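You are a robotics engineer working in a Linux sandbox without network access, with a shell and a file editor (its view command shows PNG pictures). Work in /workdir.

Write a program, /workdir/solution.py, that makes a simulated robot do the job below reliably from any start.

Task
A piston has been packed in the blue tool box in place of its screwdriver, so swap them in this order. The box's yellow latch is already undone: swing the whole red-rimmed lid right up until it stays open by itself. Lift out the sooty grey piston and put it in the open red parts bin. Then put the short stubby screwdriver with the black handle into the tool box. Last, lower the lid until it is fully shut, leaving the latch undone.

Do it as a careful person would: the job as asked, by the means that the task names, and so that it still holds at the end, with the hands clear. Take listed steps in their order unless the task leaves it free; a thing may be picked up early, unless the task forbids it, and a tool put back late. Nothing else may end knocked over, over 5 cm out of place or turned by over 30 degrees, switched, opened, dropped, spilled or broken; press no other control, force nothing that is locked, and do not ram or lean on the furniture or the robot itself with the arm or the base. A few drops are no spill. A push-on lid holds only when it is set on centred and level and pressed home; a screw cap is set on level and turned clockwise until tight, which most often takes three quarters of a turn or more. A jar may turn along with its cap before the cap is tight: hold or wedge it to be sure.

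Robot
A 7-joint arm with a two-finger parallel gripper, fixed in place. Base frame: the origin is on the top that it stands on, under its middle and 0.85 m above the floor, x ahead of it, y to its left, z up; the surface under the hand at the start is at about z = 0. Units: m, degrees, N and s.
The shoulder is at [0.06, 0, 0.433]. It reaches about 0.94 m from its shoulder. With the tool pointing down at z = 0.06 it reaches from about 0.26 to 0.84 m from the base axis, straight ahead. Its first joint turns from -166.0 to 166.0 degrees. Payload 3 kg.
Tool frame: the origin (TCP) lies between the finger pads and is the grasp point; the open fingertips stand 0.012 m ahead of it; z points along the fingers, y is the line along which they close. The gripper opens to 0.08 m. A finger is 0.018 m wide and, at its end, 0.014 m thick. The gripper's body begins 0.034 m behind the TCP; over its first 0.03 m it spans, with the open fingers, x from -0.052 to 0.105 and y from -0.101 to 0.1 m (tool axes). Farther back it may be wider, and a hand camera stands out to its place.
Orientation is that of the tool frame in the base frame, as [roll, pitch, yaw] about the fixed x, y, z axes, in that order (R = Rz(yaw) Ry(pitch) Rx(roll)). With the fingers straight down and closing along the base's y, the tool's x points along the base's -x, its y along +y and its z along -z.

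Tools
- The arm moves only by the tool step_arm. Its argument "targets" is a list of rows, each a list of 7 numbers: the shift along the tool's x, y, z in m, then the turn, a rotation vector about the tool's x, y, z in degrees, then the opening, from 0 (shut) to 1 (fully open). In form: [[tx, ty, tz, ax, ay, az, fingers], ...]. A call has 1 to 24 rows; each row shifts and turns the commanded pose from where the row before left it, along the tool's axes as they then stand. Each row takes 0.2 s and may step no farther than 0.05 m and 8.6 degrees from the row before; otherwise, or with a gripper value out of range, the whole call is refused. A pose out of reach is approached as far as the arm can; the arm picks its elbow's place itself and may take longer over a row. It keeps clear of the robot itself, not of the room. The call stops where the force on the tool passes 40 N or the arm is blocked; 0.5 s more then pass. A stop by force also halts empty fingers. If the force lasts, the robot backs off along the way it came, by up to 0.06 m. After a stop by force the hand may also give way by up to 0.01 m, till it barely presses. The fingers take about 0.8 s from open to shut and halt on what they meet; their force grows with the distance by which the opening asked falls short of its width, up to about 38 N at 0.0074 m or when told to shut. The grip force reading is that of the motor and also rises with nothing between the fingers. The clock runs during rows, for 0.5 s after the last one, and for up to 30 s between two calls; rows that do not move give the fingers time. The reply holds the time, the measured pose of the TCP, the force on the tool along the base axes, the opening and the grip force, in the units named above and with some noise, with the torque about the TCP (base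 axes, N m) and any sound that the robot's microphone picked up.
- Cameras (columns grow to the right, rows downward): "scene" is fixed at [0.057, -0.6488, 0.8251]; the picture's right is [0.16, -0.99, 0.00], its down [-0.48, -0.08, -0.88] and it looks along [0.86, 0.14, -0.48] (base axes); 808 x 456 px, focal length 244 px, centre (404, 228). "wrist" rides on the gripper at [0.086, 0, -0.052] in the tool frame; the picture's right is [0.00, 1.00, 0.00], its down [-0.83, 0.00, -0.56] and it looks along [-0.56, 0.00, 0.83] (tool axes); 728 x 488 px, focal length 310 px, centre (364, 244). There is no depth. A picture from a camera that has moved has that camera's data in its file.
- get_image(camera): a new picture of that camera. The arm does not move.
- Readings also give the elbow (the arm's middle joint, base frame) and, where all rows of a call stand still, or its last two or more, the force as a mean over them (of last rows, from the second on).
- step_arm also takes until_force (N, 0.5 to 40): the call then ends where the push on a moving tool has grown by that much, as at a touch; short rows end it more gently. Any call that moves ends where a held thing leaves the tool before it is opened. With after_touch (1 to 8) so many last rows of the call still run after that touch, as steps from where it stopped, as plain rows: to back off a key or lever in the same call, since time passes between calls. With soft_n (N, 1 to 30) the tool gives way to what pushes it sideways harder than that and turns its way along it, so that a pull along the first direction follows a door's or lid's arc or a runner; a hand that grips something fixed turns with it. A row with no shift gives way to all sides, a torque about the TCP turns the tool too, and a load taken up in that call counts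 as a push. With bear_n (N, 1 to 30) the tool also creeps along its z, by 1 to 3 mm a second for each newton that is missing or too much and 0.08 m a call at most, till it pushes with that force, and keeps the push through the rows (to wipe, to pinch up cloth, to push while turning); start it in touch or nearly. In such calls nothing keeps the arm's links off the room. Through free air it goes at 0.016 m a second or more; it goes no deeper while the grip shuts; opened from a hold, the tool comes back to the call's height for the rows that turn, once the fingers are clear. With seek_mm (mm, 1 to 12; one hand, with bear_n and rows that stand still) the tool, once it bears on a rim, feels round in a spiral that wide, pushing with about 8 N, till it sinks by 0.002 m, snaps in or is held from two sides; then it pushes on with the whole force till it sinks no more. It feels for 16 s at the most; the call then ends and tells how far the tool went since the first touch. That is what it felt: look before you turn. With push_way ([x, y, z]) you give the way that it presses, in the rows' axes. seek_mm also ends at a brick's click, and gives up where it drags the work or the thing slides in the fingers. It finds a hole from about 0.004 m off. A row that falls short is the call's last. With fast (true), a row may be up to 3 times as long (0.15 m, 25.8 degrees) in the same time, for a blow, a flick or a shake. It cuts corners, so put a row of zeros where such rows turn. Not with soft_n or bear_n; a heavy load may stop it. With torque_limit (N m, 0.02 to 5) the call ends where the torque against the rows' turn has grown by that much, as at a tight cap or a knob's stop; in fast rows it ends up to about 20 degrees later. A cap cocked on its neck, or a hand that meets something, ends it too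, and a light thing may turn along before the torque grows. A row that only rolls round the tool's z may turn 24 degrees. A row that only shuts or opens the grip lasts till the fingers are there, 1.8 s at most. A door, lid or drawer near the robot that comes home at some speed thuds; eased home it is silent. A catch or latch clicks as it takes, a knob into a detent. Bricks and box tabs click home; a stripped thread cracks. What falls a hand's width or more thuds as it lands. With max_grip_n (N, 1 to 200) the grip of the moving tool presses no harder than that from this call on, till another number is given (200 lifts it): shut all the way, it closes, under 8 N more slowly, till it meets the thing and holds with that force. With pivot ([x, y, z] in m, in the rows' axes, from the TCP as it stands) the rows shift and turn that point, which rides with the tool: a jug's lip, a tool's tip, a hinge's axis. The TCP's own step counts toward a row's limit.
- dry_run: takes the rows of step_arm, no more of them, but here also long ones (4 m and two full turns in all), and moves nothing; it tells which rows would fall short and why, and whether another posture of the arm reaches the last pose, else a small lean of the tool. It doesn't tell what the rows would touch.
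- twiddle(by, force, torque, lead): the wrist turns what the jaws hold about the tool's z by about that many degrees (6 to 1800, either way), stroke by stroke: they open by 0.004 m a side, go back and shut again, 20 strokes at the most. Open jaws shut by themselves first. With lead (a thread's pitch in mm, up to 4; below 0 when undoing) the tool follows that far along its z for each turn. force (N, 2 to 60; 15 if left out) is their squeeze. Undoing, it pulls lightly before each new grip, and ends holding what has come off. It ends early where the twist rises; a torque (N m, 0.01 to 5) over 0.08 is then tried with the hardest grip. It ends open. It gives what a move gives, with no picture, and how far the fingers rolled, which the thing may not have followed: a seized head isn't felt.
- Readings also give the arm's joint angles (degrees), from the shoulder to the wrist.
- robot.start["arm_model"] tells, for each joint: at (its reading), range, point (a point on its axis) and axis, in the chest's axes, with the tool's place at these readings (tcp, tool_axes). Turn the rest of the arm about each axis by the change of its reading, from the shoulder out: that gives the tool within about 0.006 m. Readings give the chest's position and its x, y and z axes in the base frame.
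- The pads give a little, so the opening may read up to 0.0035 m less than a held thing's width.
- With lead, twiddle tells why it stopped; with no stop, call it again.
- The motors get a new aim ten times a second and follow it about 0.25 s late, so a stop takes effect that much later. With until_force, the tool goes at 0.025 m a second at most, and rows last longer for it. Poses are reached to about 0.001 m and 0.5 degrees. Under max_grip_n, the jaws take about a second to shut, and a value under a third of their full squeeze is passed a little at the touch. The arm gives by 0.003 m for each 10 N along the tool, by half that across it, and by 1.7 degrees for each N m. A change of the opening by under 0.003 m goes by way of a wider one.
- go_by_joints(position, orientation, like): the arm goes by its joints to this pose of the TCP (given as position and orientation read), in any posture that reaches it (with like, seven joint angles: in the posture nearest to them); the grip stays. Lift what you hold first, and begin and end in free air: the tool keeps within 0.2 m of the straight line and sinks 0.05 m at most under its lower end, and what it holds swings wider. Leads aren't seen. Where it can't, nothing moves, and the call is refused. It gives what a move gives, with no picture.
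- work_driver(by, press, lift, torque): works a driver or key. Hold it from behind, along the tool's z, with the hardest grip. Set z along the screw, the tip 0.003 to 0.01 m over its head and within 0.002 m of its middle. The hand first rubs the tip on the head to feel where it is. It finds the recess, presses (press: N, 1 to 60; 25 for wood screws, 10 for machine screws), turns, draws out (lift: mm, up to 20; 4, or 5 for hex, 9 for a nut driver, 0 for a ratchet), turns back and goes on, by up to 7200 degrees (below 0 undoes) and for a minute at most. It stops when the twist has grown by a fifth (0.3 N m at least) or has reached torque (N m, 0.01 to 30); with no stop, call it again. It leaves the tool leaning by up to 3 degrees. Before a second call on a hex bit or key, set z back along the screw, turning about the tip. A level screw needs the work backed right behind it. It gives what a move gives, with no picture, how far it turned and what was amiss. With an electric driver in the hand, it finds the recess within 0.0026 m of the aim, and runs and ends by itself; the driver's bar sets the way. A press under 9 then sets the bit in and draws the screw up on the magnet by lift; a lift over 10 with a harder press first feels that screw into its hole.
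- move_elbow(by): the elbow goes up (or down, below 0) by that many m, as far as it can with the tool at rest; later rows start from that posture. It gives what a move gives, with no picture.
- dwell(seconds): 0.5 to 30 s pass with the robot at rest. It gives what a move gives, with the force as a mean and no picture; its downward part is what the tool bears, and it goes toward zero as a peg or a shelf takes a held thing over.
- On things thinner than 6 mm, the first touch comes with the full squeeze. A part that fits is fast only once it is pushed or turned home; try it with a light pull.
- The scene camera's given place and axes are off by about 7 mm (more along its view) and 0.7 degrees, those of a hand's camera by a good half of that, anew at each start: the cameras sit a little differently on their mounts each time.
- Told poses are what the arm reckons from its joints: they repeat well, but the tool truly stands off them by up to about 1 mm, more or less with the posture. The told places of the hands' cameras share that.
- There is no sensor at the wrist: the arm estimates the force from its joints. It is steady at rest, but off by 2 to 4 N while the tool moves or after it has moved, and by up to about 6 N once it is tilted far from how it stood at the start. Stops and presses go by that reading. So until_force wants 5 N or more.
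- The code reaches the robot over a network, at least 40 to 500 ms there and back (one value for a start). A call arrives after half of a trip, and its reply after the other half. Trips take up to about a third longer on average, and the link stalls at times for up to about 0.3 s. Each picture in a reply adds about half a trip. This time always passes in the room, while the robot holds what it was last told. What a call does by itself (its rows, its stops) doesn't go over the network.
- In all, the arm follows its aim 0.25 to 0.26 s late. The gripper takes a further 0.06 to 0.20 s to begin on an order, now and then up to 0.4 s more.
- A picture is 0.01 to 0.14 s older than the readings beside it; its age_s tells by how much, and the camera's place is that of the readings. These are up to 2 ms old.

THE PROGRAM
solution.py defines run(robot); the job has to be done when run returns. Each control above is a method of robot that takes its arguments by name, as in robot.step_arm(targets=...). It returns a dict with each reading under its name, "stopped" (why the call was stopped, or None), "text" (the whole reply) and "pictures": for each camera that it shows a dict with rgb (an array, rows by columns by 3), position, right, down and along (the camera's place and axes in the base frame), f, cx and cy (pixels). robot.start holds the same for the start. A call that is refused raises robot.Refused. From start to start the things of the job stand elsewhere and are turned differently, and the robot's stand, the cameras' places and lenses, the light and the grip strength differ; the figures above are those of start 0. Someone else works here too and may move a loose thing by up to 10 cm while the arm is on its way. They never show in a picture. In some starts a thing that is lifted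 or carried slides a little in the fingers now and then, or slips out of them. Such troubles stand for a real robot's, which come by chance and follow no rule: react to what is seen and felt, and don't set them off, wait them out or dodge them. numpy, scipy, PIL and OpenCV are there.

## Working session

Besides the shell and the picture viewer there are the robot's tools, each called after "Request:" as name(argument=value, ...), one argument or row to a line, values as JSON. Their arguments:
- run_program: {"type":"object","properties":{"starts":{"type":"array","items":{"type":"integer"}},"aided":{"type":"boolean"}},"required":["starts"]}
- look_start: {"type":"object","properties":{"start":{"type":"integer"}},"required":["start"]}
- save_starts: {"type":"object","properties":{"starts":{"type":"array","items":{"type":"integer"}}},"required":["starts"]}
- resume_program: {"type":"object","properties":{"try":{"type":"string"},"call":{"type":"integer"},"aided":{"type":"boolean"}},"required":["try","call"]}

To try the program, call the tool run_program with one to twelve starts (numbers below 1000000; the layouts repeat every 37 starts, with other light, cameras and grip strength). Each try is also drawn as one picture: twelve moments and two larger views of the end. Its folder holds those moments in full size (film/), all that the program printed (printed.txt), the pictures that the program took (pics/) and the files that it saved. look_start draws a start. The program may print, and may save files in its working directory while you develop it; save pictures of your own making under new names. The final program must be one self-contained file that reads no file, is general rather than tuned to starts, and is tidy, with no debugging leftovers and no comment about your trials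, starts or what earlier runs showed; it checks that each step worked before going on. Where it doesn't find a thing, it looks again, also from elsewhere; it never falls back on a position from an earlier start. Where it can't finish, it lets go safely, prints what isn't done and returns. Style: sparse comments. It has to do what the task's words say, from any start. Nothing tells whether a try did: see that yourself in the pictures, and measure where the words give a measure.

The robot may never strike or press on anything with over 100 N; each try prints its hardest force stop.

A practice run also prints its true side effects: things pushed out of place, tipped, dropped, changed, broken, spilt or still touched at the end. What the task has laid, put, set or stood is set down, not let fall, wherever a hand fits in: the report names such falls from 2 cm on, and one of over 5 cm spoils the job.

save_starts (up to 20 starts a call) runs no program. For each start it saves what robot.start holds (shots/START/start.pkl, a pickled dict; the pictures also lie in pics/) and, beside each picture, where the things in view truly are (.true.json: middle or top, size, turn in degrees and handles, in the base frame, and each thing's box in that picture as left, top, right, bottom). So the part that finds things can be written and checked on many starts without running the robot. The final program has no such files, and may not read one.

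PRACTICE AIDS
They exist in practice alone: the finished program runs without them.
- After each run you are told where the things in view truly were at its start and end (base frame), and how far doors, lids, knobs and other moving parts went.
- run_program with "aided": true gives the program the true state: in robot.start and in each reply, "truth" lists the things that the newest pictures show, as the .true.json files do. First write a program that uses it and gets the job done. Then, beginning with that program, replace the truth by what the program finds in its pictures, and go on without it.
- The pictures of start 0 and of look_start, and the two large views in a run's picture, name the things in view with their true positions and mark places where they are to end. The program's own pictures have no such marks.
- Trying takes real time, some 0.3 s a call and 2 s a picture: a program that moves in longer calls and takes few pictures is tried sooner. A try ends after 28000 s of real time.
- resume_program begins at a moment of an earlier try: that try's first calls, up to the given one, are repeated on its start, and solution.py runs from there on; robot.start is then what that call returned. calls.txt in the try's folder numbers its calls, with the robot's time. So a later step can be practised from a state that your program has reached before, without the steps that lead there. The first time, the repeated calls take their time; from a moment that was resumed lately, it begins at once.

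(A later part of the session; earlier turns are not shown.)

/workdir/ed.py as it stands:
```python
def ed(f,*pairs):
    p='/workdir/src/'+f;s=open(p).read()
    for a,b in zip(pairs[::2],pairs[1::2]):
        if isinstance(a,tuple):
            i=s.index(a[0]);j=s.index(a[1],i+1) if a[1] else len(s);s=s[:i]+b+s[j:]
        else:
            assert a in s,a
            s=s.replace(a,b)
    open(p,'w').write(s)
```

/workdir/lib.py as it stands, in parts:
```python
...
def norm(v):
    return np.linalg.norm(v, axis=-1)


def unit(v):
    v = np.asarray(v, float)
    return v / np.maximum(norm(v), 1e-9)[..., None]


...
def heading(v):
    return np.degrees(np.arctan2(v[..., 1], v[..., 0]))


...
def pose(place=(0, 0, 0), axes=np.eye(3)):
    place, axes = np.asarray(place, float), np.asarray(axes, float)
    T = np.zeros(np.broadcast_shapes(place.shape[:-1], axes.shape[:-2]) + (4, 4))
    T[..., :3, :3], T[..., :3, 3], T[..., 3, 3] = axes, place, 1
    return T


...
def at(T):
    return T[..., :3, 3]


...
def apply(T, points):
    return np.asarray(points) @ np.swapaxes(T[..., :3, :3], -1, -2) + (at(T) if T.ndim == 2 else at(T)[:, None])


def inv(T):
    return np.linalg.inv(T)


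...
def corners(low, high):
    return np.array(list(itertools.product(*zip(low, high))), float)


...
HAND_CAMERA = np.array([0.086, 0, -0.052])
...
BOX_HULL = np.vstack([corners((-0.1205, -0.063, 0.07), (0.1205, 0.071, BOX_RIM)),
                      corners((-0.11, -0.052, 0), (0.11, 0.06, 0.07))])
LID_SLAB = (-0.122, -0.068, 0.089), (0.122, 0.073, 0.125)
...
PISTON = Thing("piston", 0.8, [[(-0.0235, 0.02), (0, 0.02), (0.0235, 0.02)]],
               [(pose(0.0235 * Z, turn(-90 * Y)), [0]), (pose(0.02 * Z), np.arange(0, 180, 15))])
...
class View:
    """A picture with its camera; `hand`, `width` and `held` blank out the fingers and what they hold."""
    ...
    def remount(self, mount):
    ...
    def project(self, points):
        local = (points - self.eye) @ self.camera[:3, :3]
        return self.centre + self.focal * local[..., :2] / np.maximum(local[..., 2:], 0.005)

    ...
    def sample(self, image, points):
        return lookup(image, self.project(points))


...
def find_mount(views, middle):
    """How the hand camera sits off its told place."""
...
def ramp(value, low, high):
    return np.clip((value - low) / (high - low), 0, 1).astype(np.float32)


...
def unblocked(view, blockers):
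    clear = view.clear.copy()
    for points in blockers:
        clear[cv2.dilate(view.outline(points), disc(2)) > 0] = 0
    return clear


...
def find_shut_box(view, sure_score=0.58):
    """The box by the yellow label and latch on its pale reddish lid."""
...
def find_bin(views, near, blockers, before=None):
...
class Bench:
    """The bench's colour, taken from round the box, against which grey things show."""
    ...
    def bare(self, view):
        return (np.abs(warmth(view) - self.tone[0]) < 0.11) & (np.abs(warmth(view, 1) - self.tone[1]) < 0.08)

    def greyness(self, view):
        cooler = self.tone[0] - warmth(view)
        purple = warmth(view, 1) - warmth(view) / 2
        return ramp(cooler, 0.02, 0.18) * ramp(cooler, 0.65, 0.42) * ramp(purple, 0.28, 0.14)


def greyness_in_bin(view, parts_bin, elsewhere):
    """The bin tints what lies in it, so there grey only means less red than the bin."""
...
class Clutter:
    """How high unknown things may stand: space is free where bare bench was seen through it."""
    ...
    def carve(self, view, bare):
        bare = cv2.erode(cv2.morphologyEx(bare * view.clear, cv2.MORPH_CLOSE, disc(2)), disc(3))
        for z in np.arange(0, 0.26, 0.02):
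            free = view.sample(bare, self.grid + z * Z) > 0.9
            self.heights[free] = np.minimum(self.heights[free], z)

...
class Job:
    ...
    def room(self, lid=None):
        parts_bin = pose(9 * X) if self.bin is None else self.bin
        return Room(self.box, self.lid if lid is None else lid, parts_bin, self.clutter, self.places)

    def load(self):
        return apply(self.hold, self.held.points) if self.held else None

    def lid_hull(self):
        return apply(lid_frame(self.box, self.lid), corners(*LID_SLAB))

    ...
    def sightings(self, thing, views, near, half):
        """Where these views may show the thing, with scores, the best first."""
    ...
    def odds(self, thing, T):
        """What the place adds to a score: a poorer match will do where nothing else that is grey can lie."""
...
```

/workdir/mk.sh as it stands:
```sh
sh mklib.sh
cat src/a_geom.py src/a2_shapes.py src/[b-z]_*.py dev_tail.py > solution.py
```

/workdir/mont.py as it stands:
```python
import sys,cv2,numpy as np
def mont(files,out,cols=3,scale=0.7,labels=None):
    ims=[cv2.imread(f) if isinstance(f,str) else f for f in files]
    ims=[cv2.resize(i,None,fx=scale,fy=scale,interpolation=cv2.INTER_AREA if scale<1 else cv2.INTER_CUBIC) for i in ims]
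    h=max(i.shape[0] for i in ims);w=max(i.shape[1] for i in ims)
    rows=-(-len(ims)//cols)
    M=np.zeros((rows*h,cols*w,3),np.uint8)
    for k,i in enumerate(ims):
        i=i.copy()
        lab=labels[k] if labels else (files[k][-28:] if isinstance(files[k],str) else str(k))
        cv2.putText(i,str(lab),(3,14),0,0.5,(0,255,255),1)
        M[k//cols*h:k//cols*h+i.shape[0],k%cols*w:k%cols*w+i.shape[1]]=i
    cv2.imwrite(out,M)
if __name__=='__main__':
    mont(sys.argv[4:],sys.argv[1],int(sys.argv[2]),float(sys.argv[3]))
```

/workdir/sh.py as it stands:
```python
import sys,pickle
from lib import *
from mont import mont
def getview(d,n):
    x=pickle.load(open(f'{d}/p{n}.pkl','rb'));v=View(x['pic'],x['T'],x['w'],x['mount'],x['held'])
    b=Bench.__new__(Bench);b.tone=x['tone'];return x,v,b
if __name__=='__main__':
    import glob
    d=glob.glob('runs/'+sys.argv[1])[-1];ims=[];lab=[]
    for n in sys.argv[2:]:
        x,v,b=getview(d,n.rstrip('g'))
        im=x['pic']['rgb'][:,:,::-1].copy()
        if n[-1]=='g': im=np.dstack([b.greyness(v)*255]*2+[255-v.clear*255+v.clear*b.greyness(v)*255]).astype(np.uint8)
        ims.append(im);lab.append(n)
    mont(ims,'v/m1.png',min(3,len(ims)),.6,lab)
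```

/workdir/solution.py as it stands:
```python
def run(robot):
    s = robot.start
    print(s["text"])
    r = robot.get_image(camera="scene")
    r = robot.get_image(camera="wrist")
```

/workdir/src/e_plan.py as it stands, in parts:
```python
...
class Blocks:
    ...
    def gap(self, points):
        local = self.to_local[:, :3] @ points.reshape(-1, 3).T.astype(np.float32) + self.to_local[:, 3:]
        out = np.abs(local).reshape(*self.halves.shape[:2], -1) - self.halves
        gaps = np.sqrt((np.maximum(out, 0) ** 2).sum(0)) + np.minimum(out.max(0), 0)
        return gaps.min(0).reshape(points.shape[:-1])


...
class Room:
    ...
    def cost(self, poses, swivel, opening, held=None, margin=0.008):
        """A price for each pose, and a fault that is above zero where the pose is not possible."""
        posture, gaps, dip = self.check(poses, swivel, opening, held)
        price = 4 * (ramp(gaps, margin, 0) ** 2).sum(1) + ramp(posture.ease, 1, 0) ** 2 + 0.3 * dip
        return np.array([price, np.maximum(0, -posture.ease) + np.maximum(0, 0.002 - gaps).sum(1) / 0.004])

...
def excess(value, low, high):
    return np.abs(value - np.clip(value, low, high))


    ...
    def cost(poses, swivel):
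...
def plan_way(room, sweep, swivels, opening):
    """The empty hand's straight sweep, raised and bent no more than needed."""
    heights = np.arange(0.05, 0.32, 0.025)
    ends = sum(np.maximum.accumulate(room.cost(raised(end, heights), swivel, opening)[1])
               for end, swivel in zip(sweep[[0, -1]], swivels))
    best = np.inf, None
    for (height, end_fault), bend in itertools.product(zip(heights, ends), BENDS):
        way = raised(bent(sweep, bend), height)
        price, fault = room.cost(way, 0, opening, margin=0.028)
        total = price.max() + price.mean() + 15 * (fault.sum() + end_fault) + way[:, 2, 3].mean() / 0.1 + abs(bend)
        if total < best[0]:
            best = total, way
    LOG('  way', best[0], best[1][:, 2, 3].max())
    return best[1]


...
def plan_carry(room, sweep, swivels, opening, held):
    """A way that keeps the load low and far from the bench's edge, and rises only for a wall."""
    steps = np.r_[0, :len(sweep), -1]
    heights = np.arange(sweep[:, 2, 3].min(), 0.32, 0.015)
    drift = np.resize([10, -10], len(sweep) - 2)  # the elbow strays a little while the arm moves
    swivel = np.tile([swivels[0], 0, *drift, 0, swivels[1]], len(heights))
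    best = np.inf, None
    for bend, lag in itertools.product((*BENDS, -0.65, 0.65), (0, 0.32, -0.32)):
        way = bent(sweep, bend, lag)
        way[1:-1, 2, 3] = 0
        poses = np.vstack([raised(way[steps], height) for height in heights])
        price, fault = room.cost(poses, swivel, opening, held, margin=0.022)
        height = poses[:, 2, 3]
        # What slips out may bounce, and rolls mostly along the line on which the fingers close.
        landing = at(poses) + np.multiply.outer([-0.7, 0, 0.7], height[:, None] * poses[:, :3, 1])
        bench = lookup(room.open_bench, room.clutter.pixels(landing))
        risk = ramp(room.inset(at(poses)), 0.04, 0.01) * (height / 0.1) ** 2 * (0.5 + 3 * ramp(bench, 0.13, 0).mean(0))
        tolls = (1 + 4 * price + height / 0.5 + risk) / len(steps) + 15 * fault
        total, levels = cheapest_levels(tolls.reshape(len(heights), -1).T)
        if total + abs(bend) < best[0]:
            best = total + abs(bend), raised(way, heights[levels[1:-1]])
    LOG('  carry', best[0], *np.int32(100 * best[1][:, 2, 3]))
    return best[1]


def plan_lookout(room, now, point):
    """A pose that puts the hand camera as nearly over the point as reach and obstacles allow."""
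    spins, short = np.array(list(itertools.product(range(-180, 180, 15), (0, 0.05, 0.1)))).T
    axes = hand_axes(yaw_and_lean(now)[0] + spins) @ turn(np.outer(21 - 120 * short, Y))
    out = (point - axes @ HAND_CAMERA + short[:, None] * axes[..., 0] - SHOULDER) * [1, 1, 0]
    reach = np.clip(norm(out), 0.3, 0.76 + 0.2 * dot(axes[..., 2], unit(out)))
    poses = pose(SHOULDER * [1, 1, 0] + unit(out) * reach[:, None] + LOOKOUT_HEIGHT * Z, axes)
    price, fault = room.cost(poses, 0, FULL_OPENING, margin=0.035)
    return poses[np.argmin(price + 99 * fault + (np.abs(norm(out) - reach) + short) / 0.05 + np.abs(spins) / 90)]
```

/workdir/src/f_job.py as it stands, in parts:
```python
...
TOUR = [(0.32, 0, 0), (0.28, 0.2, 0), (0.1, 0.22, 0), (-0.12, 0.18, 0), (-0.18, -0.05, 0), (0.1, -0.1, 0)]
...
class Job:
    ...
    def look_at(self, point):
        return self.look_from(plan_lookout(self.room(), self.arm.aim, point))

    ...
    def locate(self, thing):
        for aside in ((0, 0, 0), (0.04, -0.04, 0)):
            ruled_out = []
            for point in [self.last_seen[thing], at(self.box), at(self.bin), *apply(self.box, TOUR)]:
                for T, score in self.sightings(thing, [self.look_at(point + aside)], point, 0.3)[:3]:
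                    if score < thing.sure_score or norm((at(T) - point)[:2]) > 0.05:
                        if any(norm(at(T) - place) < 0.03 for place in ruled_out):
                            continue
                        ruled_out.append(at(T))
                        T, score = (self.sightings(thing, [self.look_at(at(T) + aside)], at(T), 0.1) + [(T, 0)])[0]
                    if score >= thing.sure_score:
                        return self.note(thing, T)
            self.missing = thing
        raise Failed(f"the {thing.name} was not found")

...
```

Request:
resume_program(
  try="049_start260",
  call=82,
  aided=true,
)

```text
start 260: the program ran to its end; ended at 225 s after 2 calls; force stops 0; side effects: tool box was pushed out of place; piston is still touched; picture: runs/052_start260/film.png
truly, at the start (base frame, m): tool box lid middle [0.55, 0.004, 0.096], turned to -0.0 degrees (shut 0.0, open 100.0); parts bin top [0.815, 0.221, 0.004], turned -73.0 degrees; stubby screwdriver middle [0.814, -0.039, 0.017], turned -97.0 degrees; yellow latch middle [0.529, -0.093, 0.102], turned to 79.8 degrees (shut 0.0, open 80.0); left red clip middle [0.574, -0.066, 0.104], turned to -0.0 degrees (shut 0.0, open 80.0)
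truly, at the end (base frame, m): tool box lid middle [0.625, 0.058, 0.156], turned to 100.0 degrees (shut 0.0, open 100.0); sooty piston middle [0.764, 0.003, 0.083], turned -66.0 degrees; stubby screwdriver middle [0.814, -0.039, 0.017], turned -99.0 degrees; blue tool box top [0.669, -0.019, 0.004], turned 29.0 degrees; blue tool box middle [0.67, -0.022, 0.044], turned 29.0 degrees; clear organiser cover middle [0.616, 0.077, 0.152], turned to 0.4 degrees (shut 0.0, open 85.0); yellow latch middle [0.596, 0.067, 0.25], turned to 79.2 degrees (shut 0.0, open 80.0); parts bin middle [0.816, 0.222, 0.063], turned -72.0 degrees; open grease tin middle [0.59, 0.16, 0.018], turned 0.0 degrees; new air filter middle [0.45, 0.15, 0.027], turned 4.0 degrees; cleaner bottle middle [0.88, 0.41, 0.122], turned 10.0 degrees; measuring jug middle [0.47, 0.3, 0.073], turned 20.0 degrees; lid middle [0.88, 0.41, 0.236], turned 10.0 degrees
truly, parts that move: tool box lid turns from 0 (shut) to 100 (open) degrees: -0 at the start, -0 to 100 on the way, 100 at the end; yellow latch turns from 0 (shut) to 80 (open) degrees: 79.8 at the start, 79.2 to 79.8 on the way, 79.2 at the end; left red clip turns from 0 (shut) to 80 (open) degrees: -0 at the start, -0 to -0 on the way, -0 at the end; clear organiser cover turns from 0 (shut) to 85 (open) degrees: 0.4 at the start, 0.4 to 0.4 on the way, 0.4 at the end; degreaser bottle trigger turns from 0 (shut) to 20 (open) degrees: -0 at the start, -0 to -0 on the way, -0 at the end
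clock: 225.2
position: [0.7724, 0.0011, 0.1104]
orientation: [171.2, -13.6, -168.7]
wrist_force: [-0.6, 2.2, -3.8]
wrist_torque: [-0.22, 0.09, 0.16]
grip_width: 0.0381
grip_force: 26.2
joint angles: [4.2, 65.8, -9.2, 60.2, 15.0, 70.3, -18.1]
elbow: [0.382, 0.01, 0.488]
joints allow a turn about the tool's z of: [140.0, -210.0]
chest position: [0.0, 0.0001, 0.4331]
chest axes: [[1.0, 0.0, 0.0], [0.0, 1.0, 0.0], [0.0, 0.0, 1.0]]
```

Request:
resume_program(
  try="049_start260",
  call=81,
  aided=true,
)

```text
start 260: the program ran to its end; ended at 223 s after 2 calls; force stops 0; side effects: piston is still touched; picture: runs/053_start260/film.png
truly, at the start (base frame, m): tool box lid middle [0.55, 0.004, 0.096], turned to -0.0 degrees (shut 0.0, open 100.0); parts bin top [0.815, 0.221, 0.004], turned -73.0 degrees; stubby screwdriver middle [0.814, -0.039, 0.017], turned -97.0 degrees; yellow latch middle [0.529, -0.093, 0.102], turned to 79.8 degrees (shut 0.0, open 80.0); left red clip middle [0.574, -0.066, 0.104], turned to -0.0 degrees (shut 0.0, open 80.0)
truly, at the end (base frame, m): tool box lid middle [0.561, 0.086, 0.156], turned to 100.0 degrees (shut 0.0, open 100.0); sooty piston middle [0.67, -0.039, 0.113], turned -21.0 degrees; stubby screwdriver middle [0.814, -0.039, 0.017], turned -97.0 degrees; blue tool box top [0.566, -0.002, 0.004], turned 3.0 degrees; blue tool box middle [0.566, -0.005, 0.044], turned 3.0 degrees; clear organiser cover middle [0.561, 0.108, 0.152], turned to 0.4 degrees (shut 0.0, open 85.0); yellow latch middle [0.539, 0.108, 0.25], turned to 79.2 degrees (shut 0.0, open 80.0); open grease tin middle [0.59, 0.16, 0.018], turned 0.0 degrees; parts bin middle [0.815, 0.221, 0.063], turned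 -73.0 degrees; new air filter middle [0.45, 0.15, 0.027], turned 4.0 degrees; measuring jug middle [0.47, 0.3, 0.073], turned 20.0 degrees
truly, parts that move: tool box lid turns from 0 (shut) to 100 (open) degrees: -0 at the start, -0 to 100 on the way, 100 at the end; yellow latch turns from 0 (shut) to 80 (open) degrees: 79.8 at the start, 79.2 to 79.8 on the way, 79.2 at the end; left red clip turns from 0 (shut) to 80 (open) degrees: -0 at the start, -0 to -0 on the way, -0 at the end; clear organiser cover turns from 0 (shut) to 85 (open) degrees: 0.4 at the start, 0.4 to 0.4 on the way, 0.4 at the end; degreaser bottle trigger turns from 0 (shut) to 20 (open) degrees: -0 at the start, -0 to -0 on the way, -0 at the end
clock: 222.9
position: [0.6782, -0.038, 0.1406]
orientation: [165.8, -6.4, -124.5]
wrist_force: [-1.5, 1.3, 0.7]
wrist_torque: [-0.27, 0.02, 0.15]
grip_width: 0.0381
grip_force: 26.3
joint angles: [0.4, 44.1, -5.0, 95.8, 6.5, 55.9, -62.7]
elbow: [0.339, -0.005, 0.603]
joints allow a turn about the tool's z of: [200.0, -180.0]
chest position: [0.0, 0.0001, 0.4331]
chest axes: [[1.0, 0.0, 0.0], [0.0, 1.0, 0.0], [0.0, 0.0, 1.0]]
```

Request:
resume_program(
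  try="049_start260",
  call=76,
  aided=true,
)

```text
start 260: the program ran to its end; ended at 210 s after 2 calls; force stops 0; side effects: piston is still touched; picture: runs/054_start260/film.png
truly, at the start (base frame, m): tool box lid middle [0.55, 0.004, 0.096], turned to -0.0 degrees (shut 0.0, open 100.0); parts bin top [0.815, 0.221, 0.004], turned -73.0 degrees; stubby screwdriver middle [0.814, -0.039, 0.017], turned -97.0 degrees; yellow latch middle [0.529, -0.093, 0.102], turned to 79.8 degrees (shut 0.0, open 80.0); left red clip middle [0.574, -0.066, 0.104], turned to -0.0 degrees (shut 0.0, open 80.0)
truly, at the end (base frame, m): tool box lid middle [0.548, 0.09, 0.156], turned to 100.0 degrees (shut 0.0, open 100.0); sooty piston middle [0.514, -0.014, 0.031], turned 21.0 degrees; stubby screwdriver middle [0.814, -0.039, 0.017], turned -97.0 degrees; blue tool box middle [0.548, -0.001, 0.044], turned 0.0 degrees; clear organiser cover middle [0.55, 0.112, 0.152], turned to 0.4 degrees (shut 0.0, open 85.0); new air filter middle [0.45, 0.15, 0.027], turned 4.0 degrees; new spark plug middle [0.28, 0.16, 0.044], turned 0.0 degrees; spark plug stand middle [0.28, 0.16, 0.011], turned 0.0 degrees; measuring jug middle [0.47, 0.3, 0.073], turned 20.0 degrees; parts bin middle [0.815, 0.221, 0.063], turned -73.0 degrees; degreaser bottle middle [0.27, 0.3, 0.112], turned 20.0 degrees; brass jet block middle [0.18, 0.22, 0.009], turned 20.0 degrees; degreaser bottle trigger middle [0.241, 0.29, 0.18], turned to -0.0 degrees (shut 0.0, open 20.0)
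truly, parts that move: tool box lid turns from 0 (shut) to 100 (open) degrees: -0 at the start, -0 to 100 on the way, 100 at the end; yellow latch turns from 0 (shut) to 80 (open) degrees: 79.8 at the start, 79.2 to 79.8 on the way, 79.2 at the end; left red clip turns from 0 (shut) to 80 (open) degrees: -0 at the start, -0 to -0 on the way, -0 at the end; clear organiser cover turns from 0 (shut) to 85 (open) degrees: -0 at the start, -0 to 0.4 on the way, 0.4 at the end; right red clip turns from 0 (shut) to 80 (open) degrees: -0 at the start, -0 to -0 on the way, -0 at the end; degreaser bottle trigger turns from 0 (shut) to 20 (open) degrees: -0 at the start, -0 to -0 on the way, -0 at the end
clock: 210.2
position: [0.5164, -0.014, 0.0396]
orientation: [165.2, 2.0, -81.8]
wrist_force: [-0.7, 1.0, 3.7]
mean force: [-0.13, 1.11, 2.25]
wrist_torque: [-0.12, -0.12, 0.08]
grip_width: 0.0392
grip_force: 28.7
joint angles: [-26.7, 43.4, 20.3, 126.6, -33.1, 31.4, -77.0]
elbow: [0.3171, -0.097, 0.6091]
joints allow a turn about the tool's z of: [260.0, -150.0]
chest position: [0.0, 0.0001, 0.4331]
chest axes: [[1.0, 0.0, 0.0001], [0.0, 1.0, 0.0], [-0.0001, 0.0, 1.0]]
```

```bash
cd /workdir && grep -E "gripped|carry|RAKE|SETBACK" runs/050_start260/log.txt; cat t_carry.py
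```

```text
90 SETBACK the hand met something on its way down
138 gripped 0.0418 0.0010 -0.0000 0.0190 -0.0797 -0.0000 -0.9968 -1.8 1.5 6.2
139   carry 4.1 20 20 20 16 16 13 11 11 11 11 11 11 11 11 11 11 11 13 19 19 19 19 19 13 18
209 gripped 0.0348 -0.0008 0.0000 0.0010 -0.9919 -0.0000 -0.1272 -0.9000 -0.1000 -0.8000
211   carry 3.0 6 6 6 6 6 6 6 6 6 6 6 7 7 9 9 10 10 12 12 13 13 15 15 16 16 16 16 16
import glob,pickle,sys,re,time
import lib
from lib import *
from sh import getview
from mont import mont
lib.LOG=lambda *a:None
src=open('src_bak2/e_plan.py').read();old=dict(vars(lib));exec(src[src.index('def plan_way'):src.index('def plan_lookout')],old)
ims=[];lab=[]
for d in sorted(sum([glob.glob('runs/'+a) for a in sys.argv[1:]],[])):
    C=None;prev=None;draw=[]
    N=len(glob.glob(d+'/p*.pkl'));xl,_,b=getview(d,N)
    C=Clutter(at(xl['box']))
    for n in range(1,min(N,24)+1):
        x,v,_=getview(d,n);v.remount(xl['mount'])
        if x['held'] is not None and prev['held'] is None:
            room=Room(x['box'],x['lid'],x['bin'],C,{})
            a=Arm.__new__(Arm);a.aim=shifted(prev['T'],-0.095*Z);a.joints=Posture(a.aim).joints[0]
            sw=a.sweep(x['T'],.017)
            for f,c in((old['plan_way'],(0,0,255)),(plan_carry,(0,255,0))):
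                t=time.time();draw.append((f(room,sw,(0,0),x['w'],x['held']),c))
            w=draw[-1][0];mid=pose((at(w[1:])+at(w[:-1]))/2,w[1:,:3,:3])
            print(d[14:],'%.1fs'%(time.time()-t),np.round(room.check(np.vstack([w[1:],mid]),0,x['w'],x['held'])[1].min(0)*1000).astype(int)[[0,1,4,6]].tolist(),end=' | ')
        C.carve(v,b.bare(v));prev=x
    print()
    if not draw: continue
    im=cv2.cvtColor(np.uint8(np.clip(room.open_bench/0.15,0,1)*200),cv2.COLOR_GRAY2BGR);k=5
    im=cv2.resize(im,None,fx=k,fy=k,interpolation=cv2.INTER_NEAREST)
    P=lambda p:np.int32((C.pixels(p)+.5)*k)
    for p in P(room.solid.edges): im[p[1],p[0]]=(255,0,0)
    for w,c in draw: cv2.polylines(im,[P(at(w))],False,c,2 if c[2] else 1)
    im=im[::-1][150:450,250:650].copy()
    side=np.full((150,400,3),40,np.uint8)
    for w,c in draw: cv2.polylines(side,[np.int32(np.c_[P(at(w))[:,0]-250,149-w[:,2,3]*500])],False,c,2 if c[2] else 1)
    ims.append(np.vstack([im,side]));lab.append(d[14:]+' '+' '.join('%.2f'%w[:,2,3].max() for w,c in draw))
mont(ims,'v/m1.png',4,.85,lab)
```

```bash
cd /workdir && cat > e.py <<'E'
from ed import ed
ed('e_plan.py', """    best = np.inf, None
    for bend, lag in itertools""", """    sag = (0.012 - held[:, 2].min()) * Z  # the load may slide as far as the fingertips
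    best = np.inf, None
    for bend, lag in itertools""",
"""        height = poses[:, 2, 3]
""", """        fault += excess(room.solid.gap(apply(poses, held[::len(held) // 60]) - sag).min(1), 0.003, 9) / 0.004
        height = poses[:, 2, 3]
""")
E
python e.py; sh mk.sh
cat > t.py <<'E'
import json,glob,cv2,numpy as np
from mont import mont
ims=[];lab=[]
for f in sorted(glob.glob('runs/049_start255/pics/*_wrist.png'))[12:]:
    j=json.load(open(f[:-3]+'json'));im=cv2.imread(f)
    p=np.array([0.565,0.131,0.02])-j['position'];u=np.array([p@j['right'],p@j['down']])/(p@j['along'])*j['f']+[j['cx'],j['cy']]
    cv2.circle(im,tuple(int(x) for x in np.clip(u,-999,9999)),40,(0,255,0),2);ims.append(im);lab.append(f[-13:-10])
mont(ims[:20],'v/m1.png',5,.42,lab)
E
python t.py
```

```text
(no output)
```

View /workdir/v/m1.png

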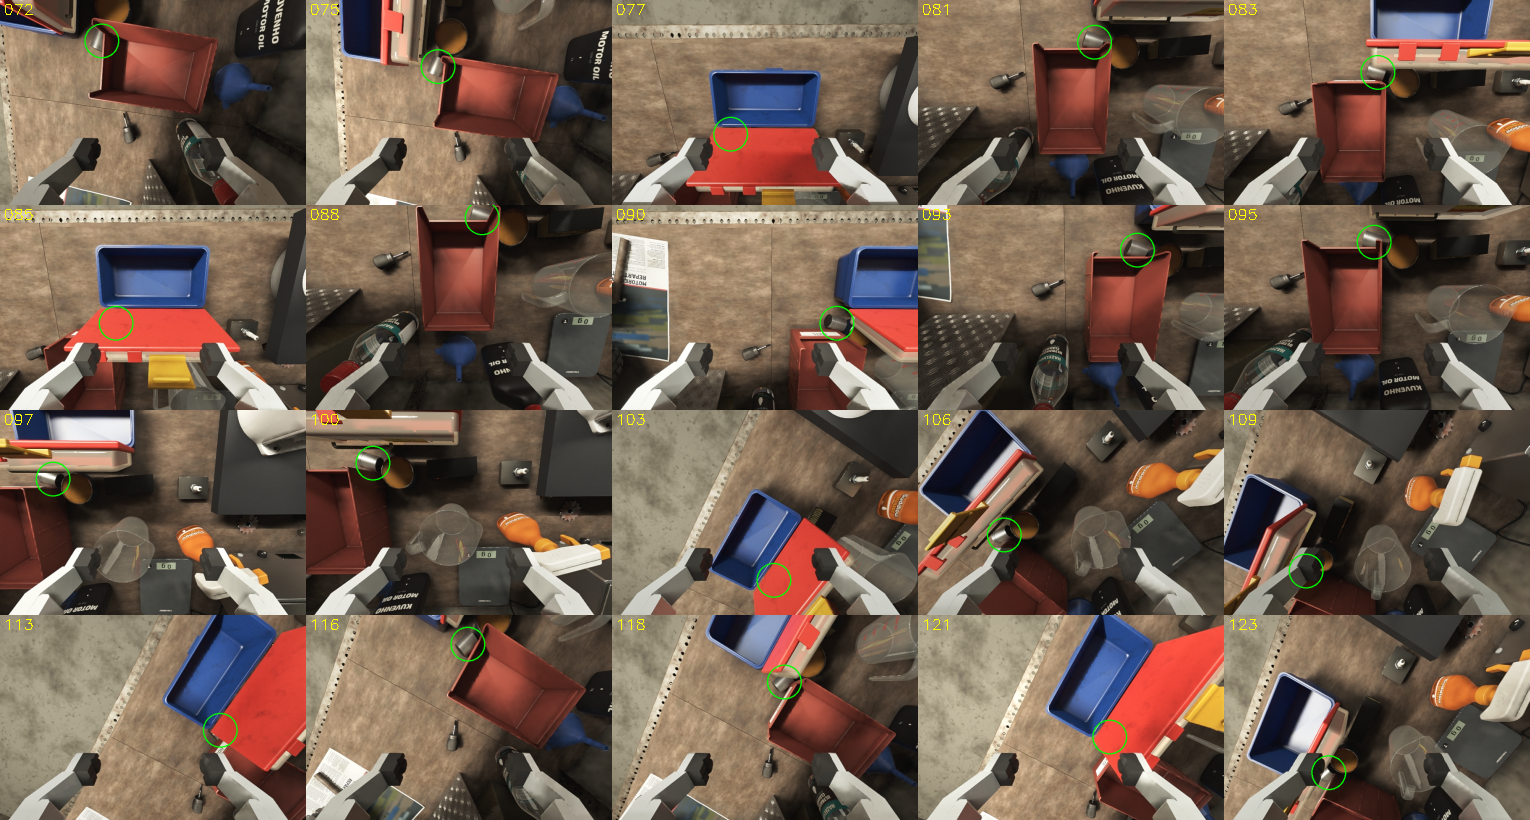

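```bash
cd /workdir && cat mkres.py; cat runs/049_start255/pics/081_wrist.json | tr -d ' \n'; echo; awk '{printf "%s:%s:%s ", $1,$2,substr($4,1,5)}' runs/049_start255/calls.txt | cut -c1-1300
```

```text
# usage: mkres.py RUN LOOKN : dev build that takes over the knowledge of an earlier try at that look
import sys,os,zlib,base64
os.system('sh mk.sh')
from sh import *
d='runs/'+sys.argv[1];N=int(sys.argv[2]);xl,_,b=getview(d,N);C=Clutter(at(xl['box']));drv=[.8,0,0]
for n in range(1,N+1):
    x,v,_=getview(d,n);v.remount(xl['mount']);C.carve(v,b.bare(v))
    for t in x['truth']:
        if 'stubby' in t['name']: drv=t['centre']
open('solution.py','a').write(f'''
def _resume(self):
    import zlib,base64
    self.mount=np.array({xl['mount'].tolist()});self.box=np.array({xl['box'].tolist()});self.bin=np.array({xl['bin'].tolist()});self.lid={float(xl['lid'])}
    self.bench=Bench.__new__(Bench);self.bench.tone={[float(t) for t in b.tone]}
    self.clutter=Clutter(at(self.box));self.clutter.heights=np.frombuffer(zlib.decompress(base64.b64decode({base64.b64encode(zlib.compress(C.heights.tobytes()))})),np.float32).reshape({C.heights.shape}).copy()
    self.last_seen={{PISTON:at(self.box),DRIVER:np.array({drv})}};_N[1]=self
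    self.set_lid(LID_OPEN)
Job.open_box=_resume
''')
{"position":[0.6272,0.2025,0.383],"right":[-0.9999,0.0124,0.0015],"down":[0.0124,0.9722,0.2341],"along":[0.0014,0.2341,-0.9722],"f":310.5,"cx":364.0,"cy":244.0,"age_s":0.036}
1:3.0:step_ 2:3.1:get_i 3:6.7:step_ 4:6.8:get_i 5:10.3:step_ 6:10.4:get_i 7:13.6:step_ 8:13.7:get_i 9:20.3:step_ 10:20.4:get_i 11:23.1:step_ 12:23.2:get_i 13:28.6:step_ 14:28.7:get_i 15:38.2:step_ 16:39.6:step_ 17:39.7:get_i 18:43.2:step_ 19:44.6:step_ 20:46.2:go_by 21:48.8:step_ 22:52.0:step_ 23:57.4:step_ 24:58.8:step_ 25:60.2:step_ 26:61.8:go_by 27:63.2:go_by 28:65.2:step_ 29:66.7:go_by 30:66.8:get_i 31:68.7:step_ 32:68.9:get_i 33:81.3:step_ 34:83.1:step_ 35:84.5:go_by 36:86.0:go_by 37:87.3:go_by 38:87.5:get_i 39:89.0:step_ 40:94.5:step_ 41:96.9:step_ 42:98.8:step_ 43:100.8:step_ 44:108.6:step_ 45:110.1:go_by 46:111.7:go_by 47:114.6:step_ 48:116.4:step_ 49:119.1:step_ 50:120.7:dwell 51:121.7:step_ 52:122.9:step_ 53:124.3:go_by 54:126.2:step_ 55:126.3:get_i 56:128.4:step_ 57:128.5:get_i 58:133.3:step_ 59:133.4:get_i 60:137.4:step_ 61:138.5:go_by 62:138.6:get_i 63:141.2:step_ 64:141.3:get_i 65:143.8:step_ 66:144.0:get_i 67:148.4:step_ 68:148.5:get_i 69:153.1:step_ 70:153.2:get_i 71:157.1:step_ 72:157.2:get_i 73:160.7:step_ 74:160.8:get_i 75:164.9:step_ 76:165.0:get_i 77:167.4:step_ 78:167.6:get_i 79:172.2:step_ 80:173.3:go_by 81:173.4:get_i 82:177.3:step_ 83:177.4:get_i 84:180.0:step_ 85:181.4:go_by 86:181.5:get_i 87:186.8:step_ 88:188.3:go_by 89:188.4:get_i 90:192.1:step_ 91:19
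```

```bash
cd /workdir && cat > conv.py <<'E'
# conv.py RUN : makes pN.pkl for a final-build run from its pictures
import sys,json,glob,pickle
import lib
from lib import *
lib.LOG=lambda *a:None
d='runs/'+sys.argv[1];drv=json.loads(sys.argv[2])
CAM=pose(HAND_CAMERA,np.column_stack([[0,1,0],unit([-0.829,0,-0.559]),unit([-0.559,0,0.829])]))
vs=[];pics=[]
for f in sorted(glob.glob(d+'/pics/*_wrist.png'))[1:]:
    j=json.load(open(f[:-3]+'json'));j['rgb']=cv2.imread(f)[:,:,::-1].copy()
    vs.append(View(j,View(j).told@inv(CAM)));pics.append(j)
box=find_shut_box(vs[3]);mount=find_mount(vs[:4],at(box))
for v in vs:v.remount(mount)
box=find_shut_box(vs[3]);bl=[apply(box,corners(*LID_SLAB)),apply(box,BOX_HULL)]
b=Bench(vs[:4],box,bl);g=find_bin(vs[:4],at(box),bl);bn=find_bin(vs[4:6],at(g),bl,g)
print(at(box),at(bn),heading(bn[:3,0]))
for n,(v,p) in enumerate(zip(vs,pics),1):
    pickle.dump(dict(pic=p,truth=[dict(name='stubby',centre=drv)],T=v.hand,w=.08,mount=mount,held=None,box=box,bin=bn,lid=100. if n>8 else 0.,tone=b.tone),open(f'{d}/p{n}.pkl','wb'))
E
python conv.py 049_start255 [0.798,0.223,0]
cat > t.py <<'E'
import lib
from sh import *
lib.LOG=lambda *a:None
d='runs/049_start255';J=Job.__new__(Job);x,v,b=getview(d,12)
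J.box,J.bin,J.lid,J.bench,J.clutter,J.places,J.missing=x['box'],x['bin'],100.,b,Clutter(at(x['box'])),{},None
P=np.array([.565,.131,.02]);ims=[];lab=[]
for n in range(1,40):
    x,v,_=getview(d,n);J.clutter.carve(v,b.bare(v))
    if n<12 or v.sample(unblocked(v,[J.lid_hull()]),P[None])[0]<.9: continue
    s=J.sightings(PISTON,[v],P,.3)
    print(n,J.clutter.height(P),[(np.round(at(T)[:2],3).tolist(),round(float(sc),2),round(J.odds(PISTON,T),2)) for T,sc in s[:3]])
    u=v.project(P).astype(int);g=greyness_in_bin(v,J.bin,b.greyness(v))
    crop=lambda im:cv2.getRectSubPix(im,(130,130),tuple(map(float,u)))
    ims.append(np.hstack([crop(x['pic']['rgb'][:,:,::-1].copy()),crop(np.uint8(np.dstack([g*255]*3)))]));lab.append(n)
mont(ims[:16],'v/m1.png',4,1.4,lab)
E
python t.py
```

```text
[ 0.4528  -0.00048  0.     ] [0.62232 0.27272 0.     ] -0.16000000000002115
12 0.0 [([0.568, 0.128], 0.64, 0.06), ([0.567, 0.129], 0.63, 0.06), ([0.503, 0.093], 0.61, 0.06)]
13 0.0 [([0.57, 0.132], 0.74, 0.06), ([0.566, 0.131], 0.73, 0.06), ([0.808, 0.232], 0.55, -0.12)]
15 0.0 [([0.565, 0.131], 0.77, 0.06), ([0.569, 0.129], 0.74, 0.06), ([0.81, 0.232], 0.55, -0.12)]
18 0.0 [([0.564, 0.117], 0.72, 0.06), ([0.568, 0.126], 0.68, 0.06), ([0.811, 0.236], 0.56, -0.12)]
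19 0.0 [([0.549, 0.137], 0.74, 0.06), ([0.566, 0.129], 0.64, 0.06), ([0.816, 0.227], 0.52, -0.12)]
20 0.0 [([0.554, 0.133], 0.67, 0.06), ([0.567, 0.131], 0.66, 0.06), ([0.354, 0.149], 0.62, -0.12)]
21 0.0 [([0.57, 0.134], 0.68, 0.06), ([0.566, 0.13], 0.66, 0.06), ([0.808, 0.232], 0.55, -0.12)]
22 0.0 [([0.367, 0.019], 0.65, 0.0), ([0.514, 0.01], 0.59, 0.0)]
23 0.0 [([0.567, 0.131], 0.82, 0.06), ([0.566, 0.132], 0.81, 0.06), ([0.308, 0.145], 0.47, -0.12)]
25 0.0 [([0.566, 0.131], 0.82, 0.06), ([0.568, 0.131], 0.82, 0.06), ([0.475, 0.371], 0.61, 0.06)]
28 0.0 [([0.56, 0.131], 0.71, 0.06), ([0.564, 0.13], 0.7, 0.06), ([0.813, 0.231], 0.53, -0.12)]
29 0.0 [([0.813, 0.23], 0.5, -0.12), ([0.81, 0.229], 0.47, -0.12)]
32 0.0 [([0.56, 0.123], 0.75, 0.06), ([0.564, 0.123], 0.71, 0.06), ([0.811, 0.234], 0.6, -0.12)]
33 0.0 [([0.565, 0.131], 0.81, 0.06), ([0.568, 0.128], 0.66, 0.06), ([0.817, 0.227], 0.53, -0.12)]
34 0.0 [([0.564, 0.13], 0.74, 0.06), ([0.566, 0.131], 0.69, 0.06), ([0.348, 0.151], 0.62, -0.12)]
35 0.0 [([0.566, 0.131], 0.78, 0.06), ([0.57, 0.132], 0.72, 0.06), ([0.291, 0.145], 0.71, 0.06)]
37 0.0 [([0.305, 0.147], 0.52, -0.12)]
```

View /workdir/v/m1.png

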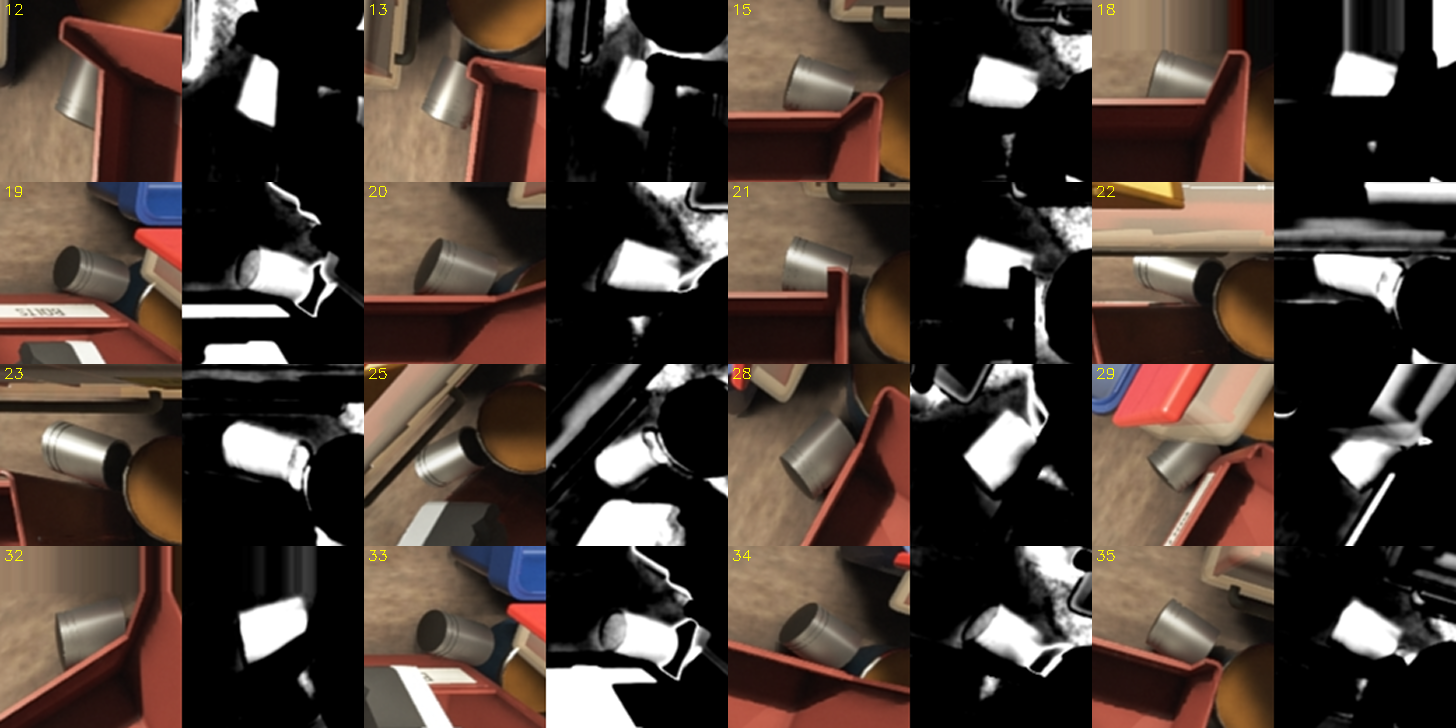

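```bash
cd /workdir && cat > e.py <<'E'
from ed import ed
ed('f_job.py', ("            ruled_out = []\n", "                    if score >= thing.sure_score:\n"), """            checked = []
            for point in [self.last_seen[thing], at(self.box), at(self.bin), *apply(self.box, TOUR)]:
                for T, score in self.sightings(thing, [self.look_at(point + aside)], point, 0.3)[:3]:
                    doubtful = score < thing.sure_score or norm((at(T) - point)[:2]) > 0.05
                    if doubtful and all(norm(at(T) - place) > 0.03 for place in checked):
                        checked.append(at(T))
                        T, score = (self.sightings(thing, [self.look_at(at(T) + aside)], at(T), 0.1) + [(T, 0)])[0]
""")
ed('e_plan.py', """    price, fault = room.cost(poses, 0, FULL_OPENING, margin=0.035)
""", """    price, fault = room.cost(poses, 0, FULL_OPENING, margin=0.035)
    sight = np.linspace(point * [1, 1, 0] + 0.04 * Z, apply(poses, [HAND_CAMERA])[:, 0], 60)
    price += 5 * ramp(room.solid.gap(sight).min(0), 0.025, 0)
""")
E
cat ed.py; python e.py; grep -n -A16 "def locate" src/f_job.py; python mkres.py 049_start255 10
```

```text
def ed(f,*pairs):
    p='/workdir/src/'+f;s=open(p).read()
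    for a,b in zip(pairs[::2],pairs[1::2]):
        if isinstance(a,tuple):
            i=s.index(a[0]);j=s.index(a[1],i+1) if a[1] else len(s);s=s[:i]+b+s[j:]
        else:
            assert a in s,a
            s=s.replace(a,b)
    open(p,'w').write(s)
222:    def locate(self, thing):
223-        for aside in ((0, 0, 0), (0.04, -0.04, 0)):
224-            checked = []
225-            for point in [self.last_seen[thing], at(self.box), at(self.bin), *apply(self.box, TOUR)]:
226-                for T, score in self.sightings(thing, [self.look_at(point + aside)], point, 0.3)[:3]:
227-                    doubtful = score < thing.sure_score or norm((at(T) - point)[:2]) > 0.05
228-                    if doubtful and all(norm(at(T) - place) > 0.03 for place in checked):
229-                        checked.append(at(T))
230-                        T, score = (self.sightings(thing, [self.look_at(at(T) + aside)], at(T), 0.1) + [(T, 0)])[0]
231-                    if score >= thing.sure_score:
232-                        return self.note(thing, T)
233-            self.missing = thing
234-        raise Failed(f"the {thing.name} was not found")
235-
236-    # -- the lid
237-
238-    def set_lid(self, angle):
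```

Request:
resume_program(
  try="049_start255",
  call=55,
  aided=true,
)

```text
start 255: the program ran to its end; ended at 926 s after 292 calls; force stops 0; side effects: none; picture: runs/055_start255/film.png
truly, at the start (base frame, m): tool box lid middle [0.45, 0.004, 0.096], turned to -0.0 degrees (shut 0.0, open 100.0); parts bin top [0.62, 0.27, 0.004], turned 0.0 degrees; stubby screwdriver middle [0.798, 0.223, 0.017], turned -158.0 degrees; clear organiser cover middle [0.451, 0.004, 0.118], turned to -0.0 degrees (shut 0.0, open 85.0); right red clip middle [0.524, -0.066, 0.104], turned to -0.0 degrees (shut 0.0, open 80.0); left red clip middle [0.474, -0.066, 0.104], turned to -0.0 degrees (shut 0.0, open 80.0); open grease tin middle [0.49, 0.16, 0.018], turned 0.0 degrees; measuring jug middle [0.37, 0.3, 0.073], turned 20.0 degrees; lid middle [0.49, 0.51, 0.216], turned 10.0 degrees; parts bin middle [0.62, 0.27, 0.063], turned 0.0 degrees; lid middle [0.78, 0.41, 0.236], turned 10.0 degrees; yellow latch middle [0.429, -0.093, 0.102], turned to 79.8 degrees (shut 0.0, open 80.0); blue tool box middle [0.45, 0.0, 0.044], turned 0.0 degrees; new air filter middle [0.35, 0.15, 0.027], turned 4.0 degrees
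truly, at the end (base frame, m): tool box lid middle [0.454, 0.004, 0.096], turned to -0.0 degrees (shut 0.0, open 100.0); sooty piston middle [0.539, 0.143, 0.02], turned 75.0 degrees; parts bin top [0.615, 0.279, 0.004], turned -1.0 degrees; stubby screwdriver middle [0.798, 0.223, 0.017], turned -158.0 degrees; clear organiser cover middle [0.455, 0.003, 0.118], turned to -0.0 degrees (shut 0.0, open 85.0); parts bin middle [0.615, 0.279, 0.063], turned -1.0 degrees; open grease tin middle [0.468, 0.171, 0.018], turned -1.0 degrees; measuring jug middle [0.37, 0.3, 0.073], turned 20.0 degrees; right red clip middle [0.527, -0.067, 0.104], turned to -0.0 degrees (shut 0.0, open 80.0); left red clip middle [0.477, -0.066, 0.104], turned to -0.0 degrees (shut 0.0, open 80.0); lid middle [0.78, 0.41, 0.236], turned 10.0 degrees; blue tool box middle [0.453, 0.0, 0.044], turned -1.0 degrees; new air filter middle [0.35, 0.15, 0.027], turned 4.0 degrees; lid middle [0.49, 0.51, 0.216], turned 10.0 degrees; yellow latch middle [0.431, -0.093, 0.102], turned to 79.5 degrees (shut 0.0, open 80.0); cleaner bottle middle [0.78, 0.41, 0.122], turned 10.0 degrees
truly, parts that move: tool box lid turns from 0 (shut) to 100 (open) degrees: -0 at the start, -0 to 100 on the way, -0 at the end; clear organiser cover turns from 0 (shut) to 85 (open) degrees: -0 at the start, -0 to 0.4 on the way, -0 at the end; right red clip turns from 0 (shut) to 80 (open) degrees: -0 at the start, -0 to -0 on the way, -0 at the end; left red clip turns from 0 (shut) to 80 (open) degrees: -0 at the start, -0 to -0 on the way, -0 at the end; yellow latch turns from 0 (shut) to 80 (open) degrees: 79.8 at the start, 77.9 to 80 on the way, 79.5 at the end; degreaser bottle trigger turns from 0 (shut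) to 20 (open) degrees: -0 at the start, -0 to -0 on the way, -0 at the end; kitchen scale tare button slides from 0 (shut) to 2 (open) mm: -0 at the start, -0 to -0 on the way, -0 at the end; bottom right small-parts cabinet drawer slides from 0 (shut) to 125 (open) mm: 0 at the start, 0 to 0 on the way, 0 at the end
Stopped because the piston could not be brought to its place. Not done: put the piston into the parts bin; put the screwdriver into the tool box; shut the lid.
```

```bash
cd /workdir && grep -vE "truth|  way|elbow|drift" runs/055_start255/log.txt | cut -c1-150 | head -70
```

```text
130 look 1 0.4527 -0.0203 0.2992 89.9
130 open 1.2 0.9451
130 box 0.4541 0.0005 0.0000 -0.7733 100.0
133 look 2 0.4532 0.0617 0.3029 89.9
133   grey piston 0.1842 0.1512 0.0200 179.4 0.54 | 0.5222 -0.1535 0.0200 0.3000 0.48 | 0.5846 -0.1526 0.0200 2.1 0.48 |
135 look 3 0.4545 0.0619 0.3026 90.0
135   grey piston 0.5671 -0.1538 0.0200 3.0 0.49 | 0.5224 -0.1532 0.0200 -1.2 0.48 | 0.2168 -0.1536 0.0200 -2.7 0.46 |
141 look 4 0.6226 0.3343 0.3039 90.0
141   grey piston 0.8098 0.2350 0.0235 18.3 0.66 | 0.5634 0.1175 0.0200 -11.7 0.66 | 0.8111 0.2329 0.0200 5.4 0.63 |
145 look 5 0.5773 0.2894 0.3039 90.0
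145   grey piston 0.5695 0.1260 0.0235 -33.3 0.59 | 0.5658 0.1304 0.0200 162.9 0.59 | 0.5757 0.2241 0.0240 89.4 0.55 |
147 look 6 0.5637 0.1788 0.3042 90.0
147   grey piston
152 look 7 0.7742 0.0581 0.3044 90.0
152   grey piston 0.5647 0.1307 0.0200 165.6 0.68 | 0.8154 0.2283 0.0200 6.3 0.64 | 0.5664 0.1304 0.0235 33.3 0.59 |
157 look 8 0.7787 0.2799 0.3046 119.7
157   grey piston 0.8205 0.2335 0.0235 -27.3 0.63 | 0.8165 0.2338 0.0200 15.9 0.63 |
159 look 9 0.7059 0.2500 0.3043 119.8
159   grey piston 0.8159 0.2325 0.0235 -13.2 0.68 | 0.5541 0.1320 0.0200 -11.4 0.65 | 0.8138 0.2328 0.0200 16.2 0.61 |
163 look 10 0.5261 0.2721 0.3047 119.8
163   grey piston 0.8091 0.2318 0.0235 11.7 0.64 | 0.8111 0.2324 0.0200 0.3000 0.62 | 0.2943 0.1432 0.0200 95.1 0.62 |
168 look 11 0.3059 0.2350 0.3038 119.8
168   grey piston 0.5684 0.1278 0.0200 158.1 0.69 | 0.5650 0.1325 0.0235 -6.3 0.68 | 0.3083 0.1449 0.0200 94.5 0.62 |
173 look 12 0.4105 0.3837 0.3036 165.0
173   grey piston 0.4084 0.3020 0.0200 -153.3 0.41 | 0.4153 0.2993 0.0235 -33.3 0.33 |
180 look 13 0.3594 -0.0185 0.3043 30.1
180   grey piston 0.3142 0.1657 0.0200 4.5 0.86 | 0.1637 0.1598 0.0200 89.1 0.61 | 0.3108 0.1611 0.0235 -28.2 0.58 |
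185 look 14 0.3576 0.2097 0.3034 44.7
185   grey piston 0.3097 0.1462 0.0200 94.5 0.63 | 0.4016 0.1529 0.0200 93.9 0.54 | 0.2010 0.1662 0.0200 91.5 0.52 |
190 look 15 0.2508 0.2318 0.3037 29.8
190   grey piston 0.2026 0.1654 0.0200 89.4 0.57 | 0.2026 0.1761 0.0235 -26.7 0.49 |
196 look 16 0.6062 -0.0698 0.3041 29.9
196   grey piston 0.4079 -0.1594 0.0200 177.0 0.39 | 0.4156 -0.1596 0.0235 21.0 0.36 |
199 look 17 0.5460 -0.0095 0.3043 29.9
199   grey piston 0.1963 0.1574 0.0200 93.0 0.64 | 0.2037 0.1580 0.0235 -21.3 0.50 | 0.6581 0.1688 0.0240 137.7 0.48 |
204 look 18 0.3119 0.1624 0.3040 29.9
204   grey piston 0.1968 0.1702 0.0200 -179.1 0.54 | 0.1007 0.2186 0.0200 -6.3 0.44 | 0.1103 0.0850 0.0200 92.7 0.43 |
208 look 19 0.5480 -0.0090 0.3041 29.9
208   grey piston 0.1959 0.1574 0.0200 94.5 0.62 | 0.2029 0.1577 0.0235 -13.8 0.50 | 0.6580 0.1683 0.0240 140.7 0.48 |
213 look 20 0.6929 0.2862 0.3037 59.8
213   grey piston 0.8113 0.2337 0.0235 9.6 0.69 | 0.5598 0.1221 0.0200 -15.9 0.66 | 0.8128 0.2328 0.0200 -6.3 0.64 |
216 look 21 0.6310 0.1345 0.3033 59.8
216   grey piston 0.5706 0.1327 0.0200 115.2 0.27 | 0.5707 0.1262 0.0235 1.2 0.23 |
216   search 0.7195 0.0000 0.0000 0.5883 0.2425 0.0414 6.1 -4.8 18.1
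216   search 23.0 3.5 -9.7 0.5688 0.1252 0.0373 25.4 -42.2 25.8
216   search 28.6 2.7 0.0000 0.5678 0.1222 0.0471 35.3 9.2 43.9
216   search 28.1 4.5 -50.2 0.5527 0.1794 0.0474 -165.2 -25.4 33.8
216   search 30.9 4.0 -29.4 0.5498 0.1835 0.0629 16.6 -7.5 38.1
216   search 29.5 5.1 -0.0000 0.5688 0.0808 0.0558 12.4 5.9 50.6
216   search 13.2 0.3816 -27.4 0.5674 0.1270 0.0391 -92.5 1.3 24.8
216   search 19.5 0.0000 -43.8 0.5744 0.1289 0.0501 -82.4 0.1250 5.8
249 look 22 0.4540 -0.0203 0.3002 89.5
249 open 1.1 0.9466
249 box 0.4541 0.0007 0.0000 -0.9333 100.0
278 look 23 0.4540 -0.0192 0.3001 88.9
278 open 0.2540 0.2320
278 shut 0.5555 0.6695 0.4565 -0.0005
278 box 0.4565 -0.0005 0.0000 -1.0 0.0000
289 look 24 0.5764 0.1292 0.1878 -82.4
289   grey piston 0.5711 0.1330 0.0235 1.5 0.63 | 0.5737 0.1281 0.0200 166.2 0.59 | 0.4957 0.0964 0.0200 3.3 0.49 |
289 pick piston 0.0066 0.0080 0.0000 0.0000 0.5711 0.1330 0.0235 1.5
289   search 0.7212 0.0000 0.0000 0.5888 0.2279 0.0416 1.8 -5.1 18.8
289   search 16.6 3.9 -39.7 0.5738 0.1355 0.0385 94.3 -24.3 18.4
289   search 21.7 3.6 -33.6 0.5738 0.1385 0.0422 -80.6 -29.8 19.7
289   search 16.6 0.0000 20.9 0.5694 0.1877 0.0591 -6.6 -0.1293 28.4
318 look 25 0.5780 0.1875 0.1947 -6.7
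318   grey piston 0.5666 0.1300 0.0200 162.3 0.58 | 0.5678 0.1287 0.0235 33.3 0.49 | 0.4990 0.0930 0.0200 177.0 0.47 |
318 pick piston -0.0045 -0.0030 -0.0035 81.0 0.5666 0.1300 0.0200 162.3
318   search 0.6996 0.0000 0.0000 0.5874 0.2405 0.0414 7.4 -6.9 18.5
318   search 14.8 4.0 0.0000 0.5709 0.1449 0.0328 72.4 -46.3 22.3
```

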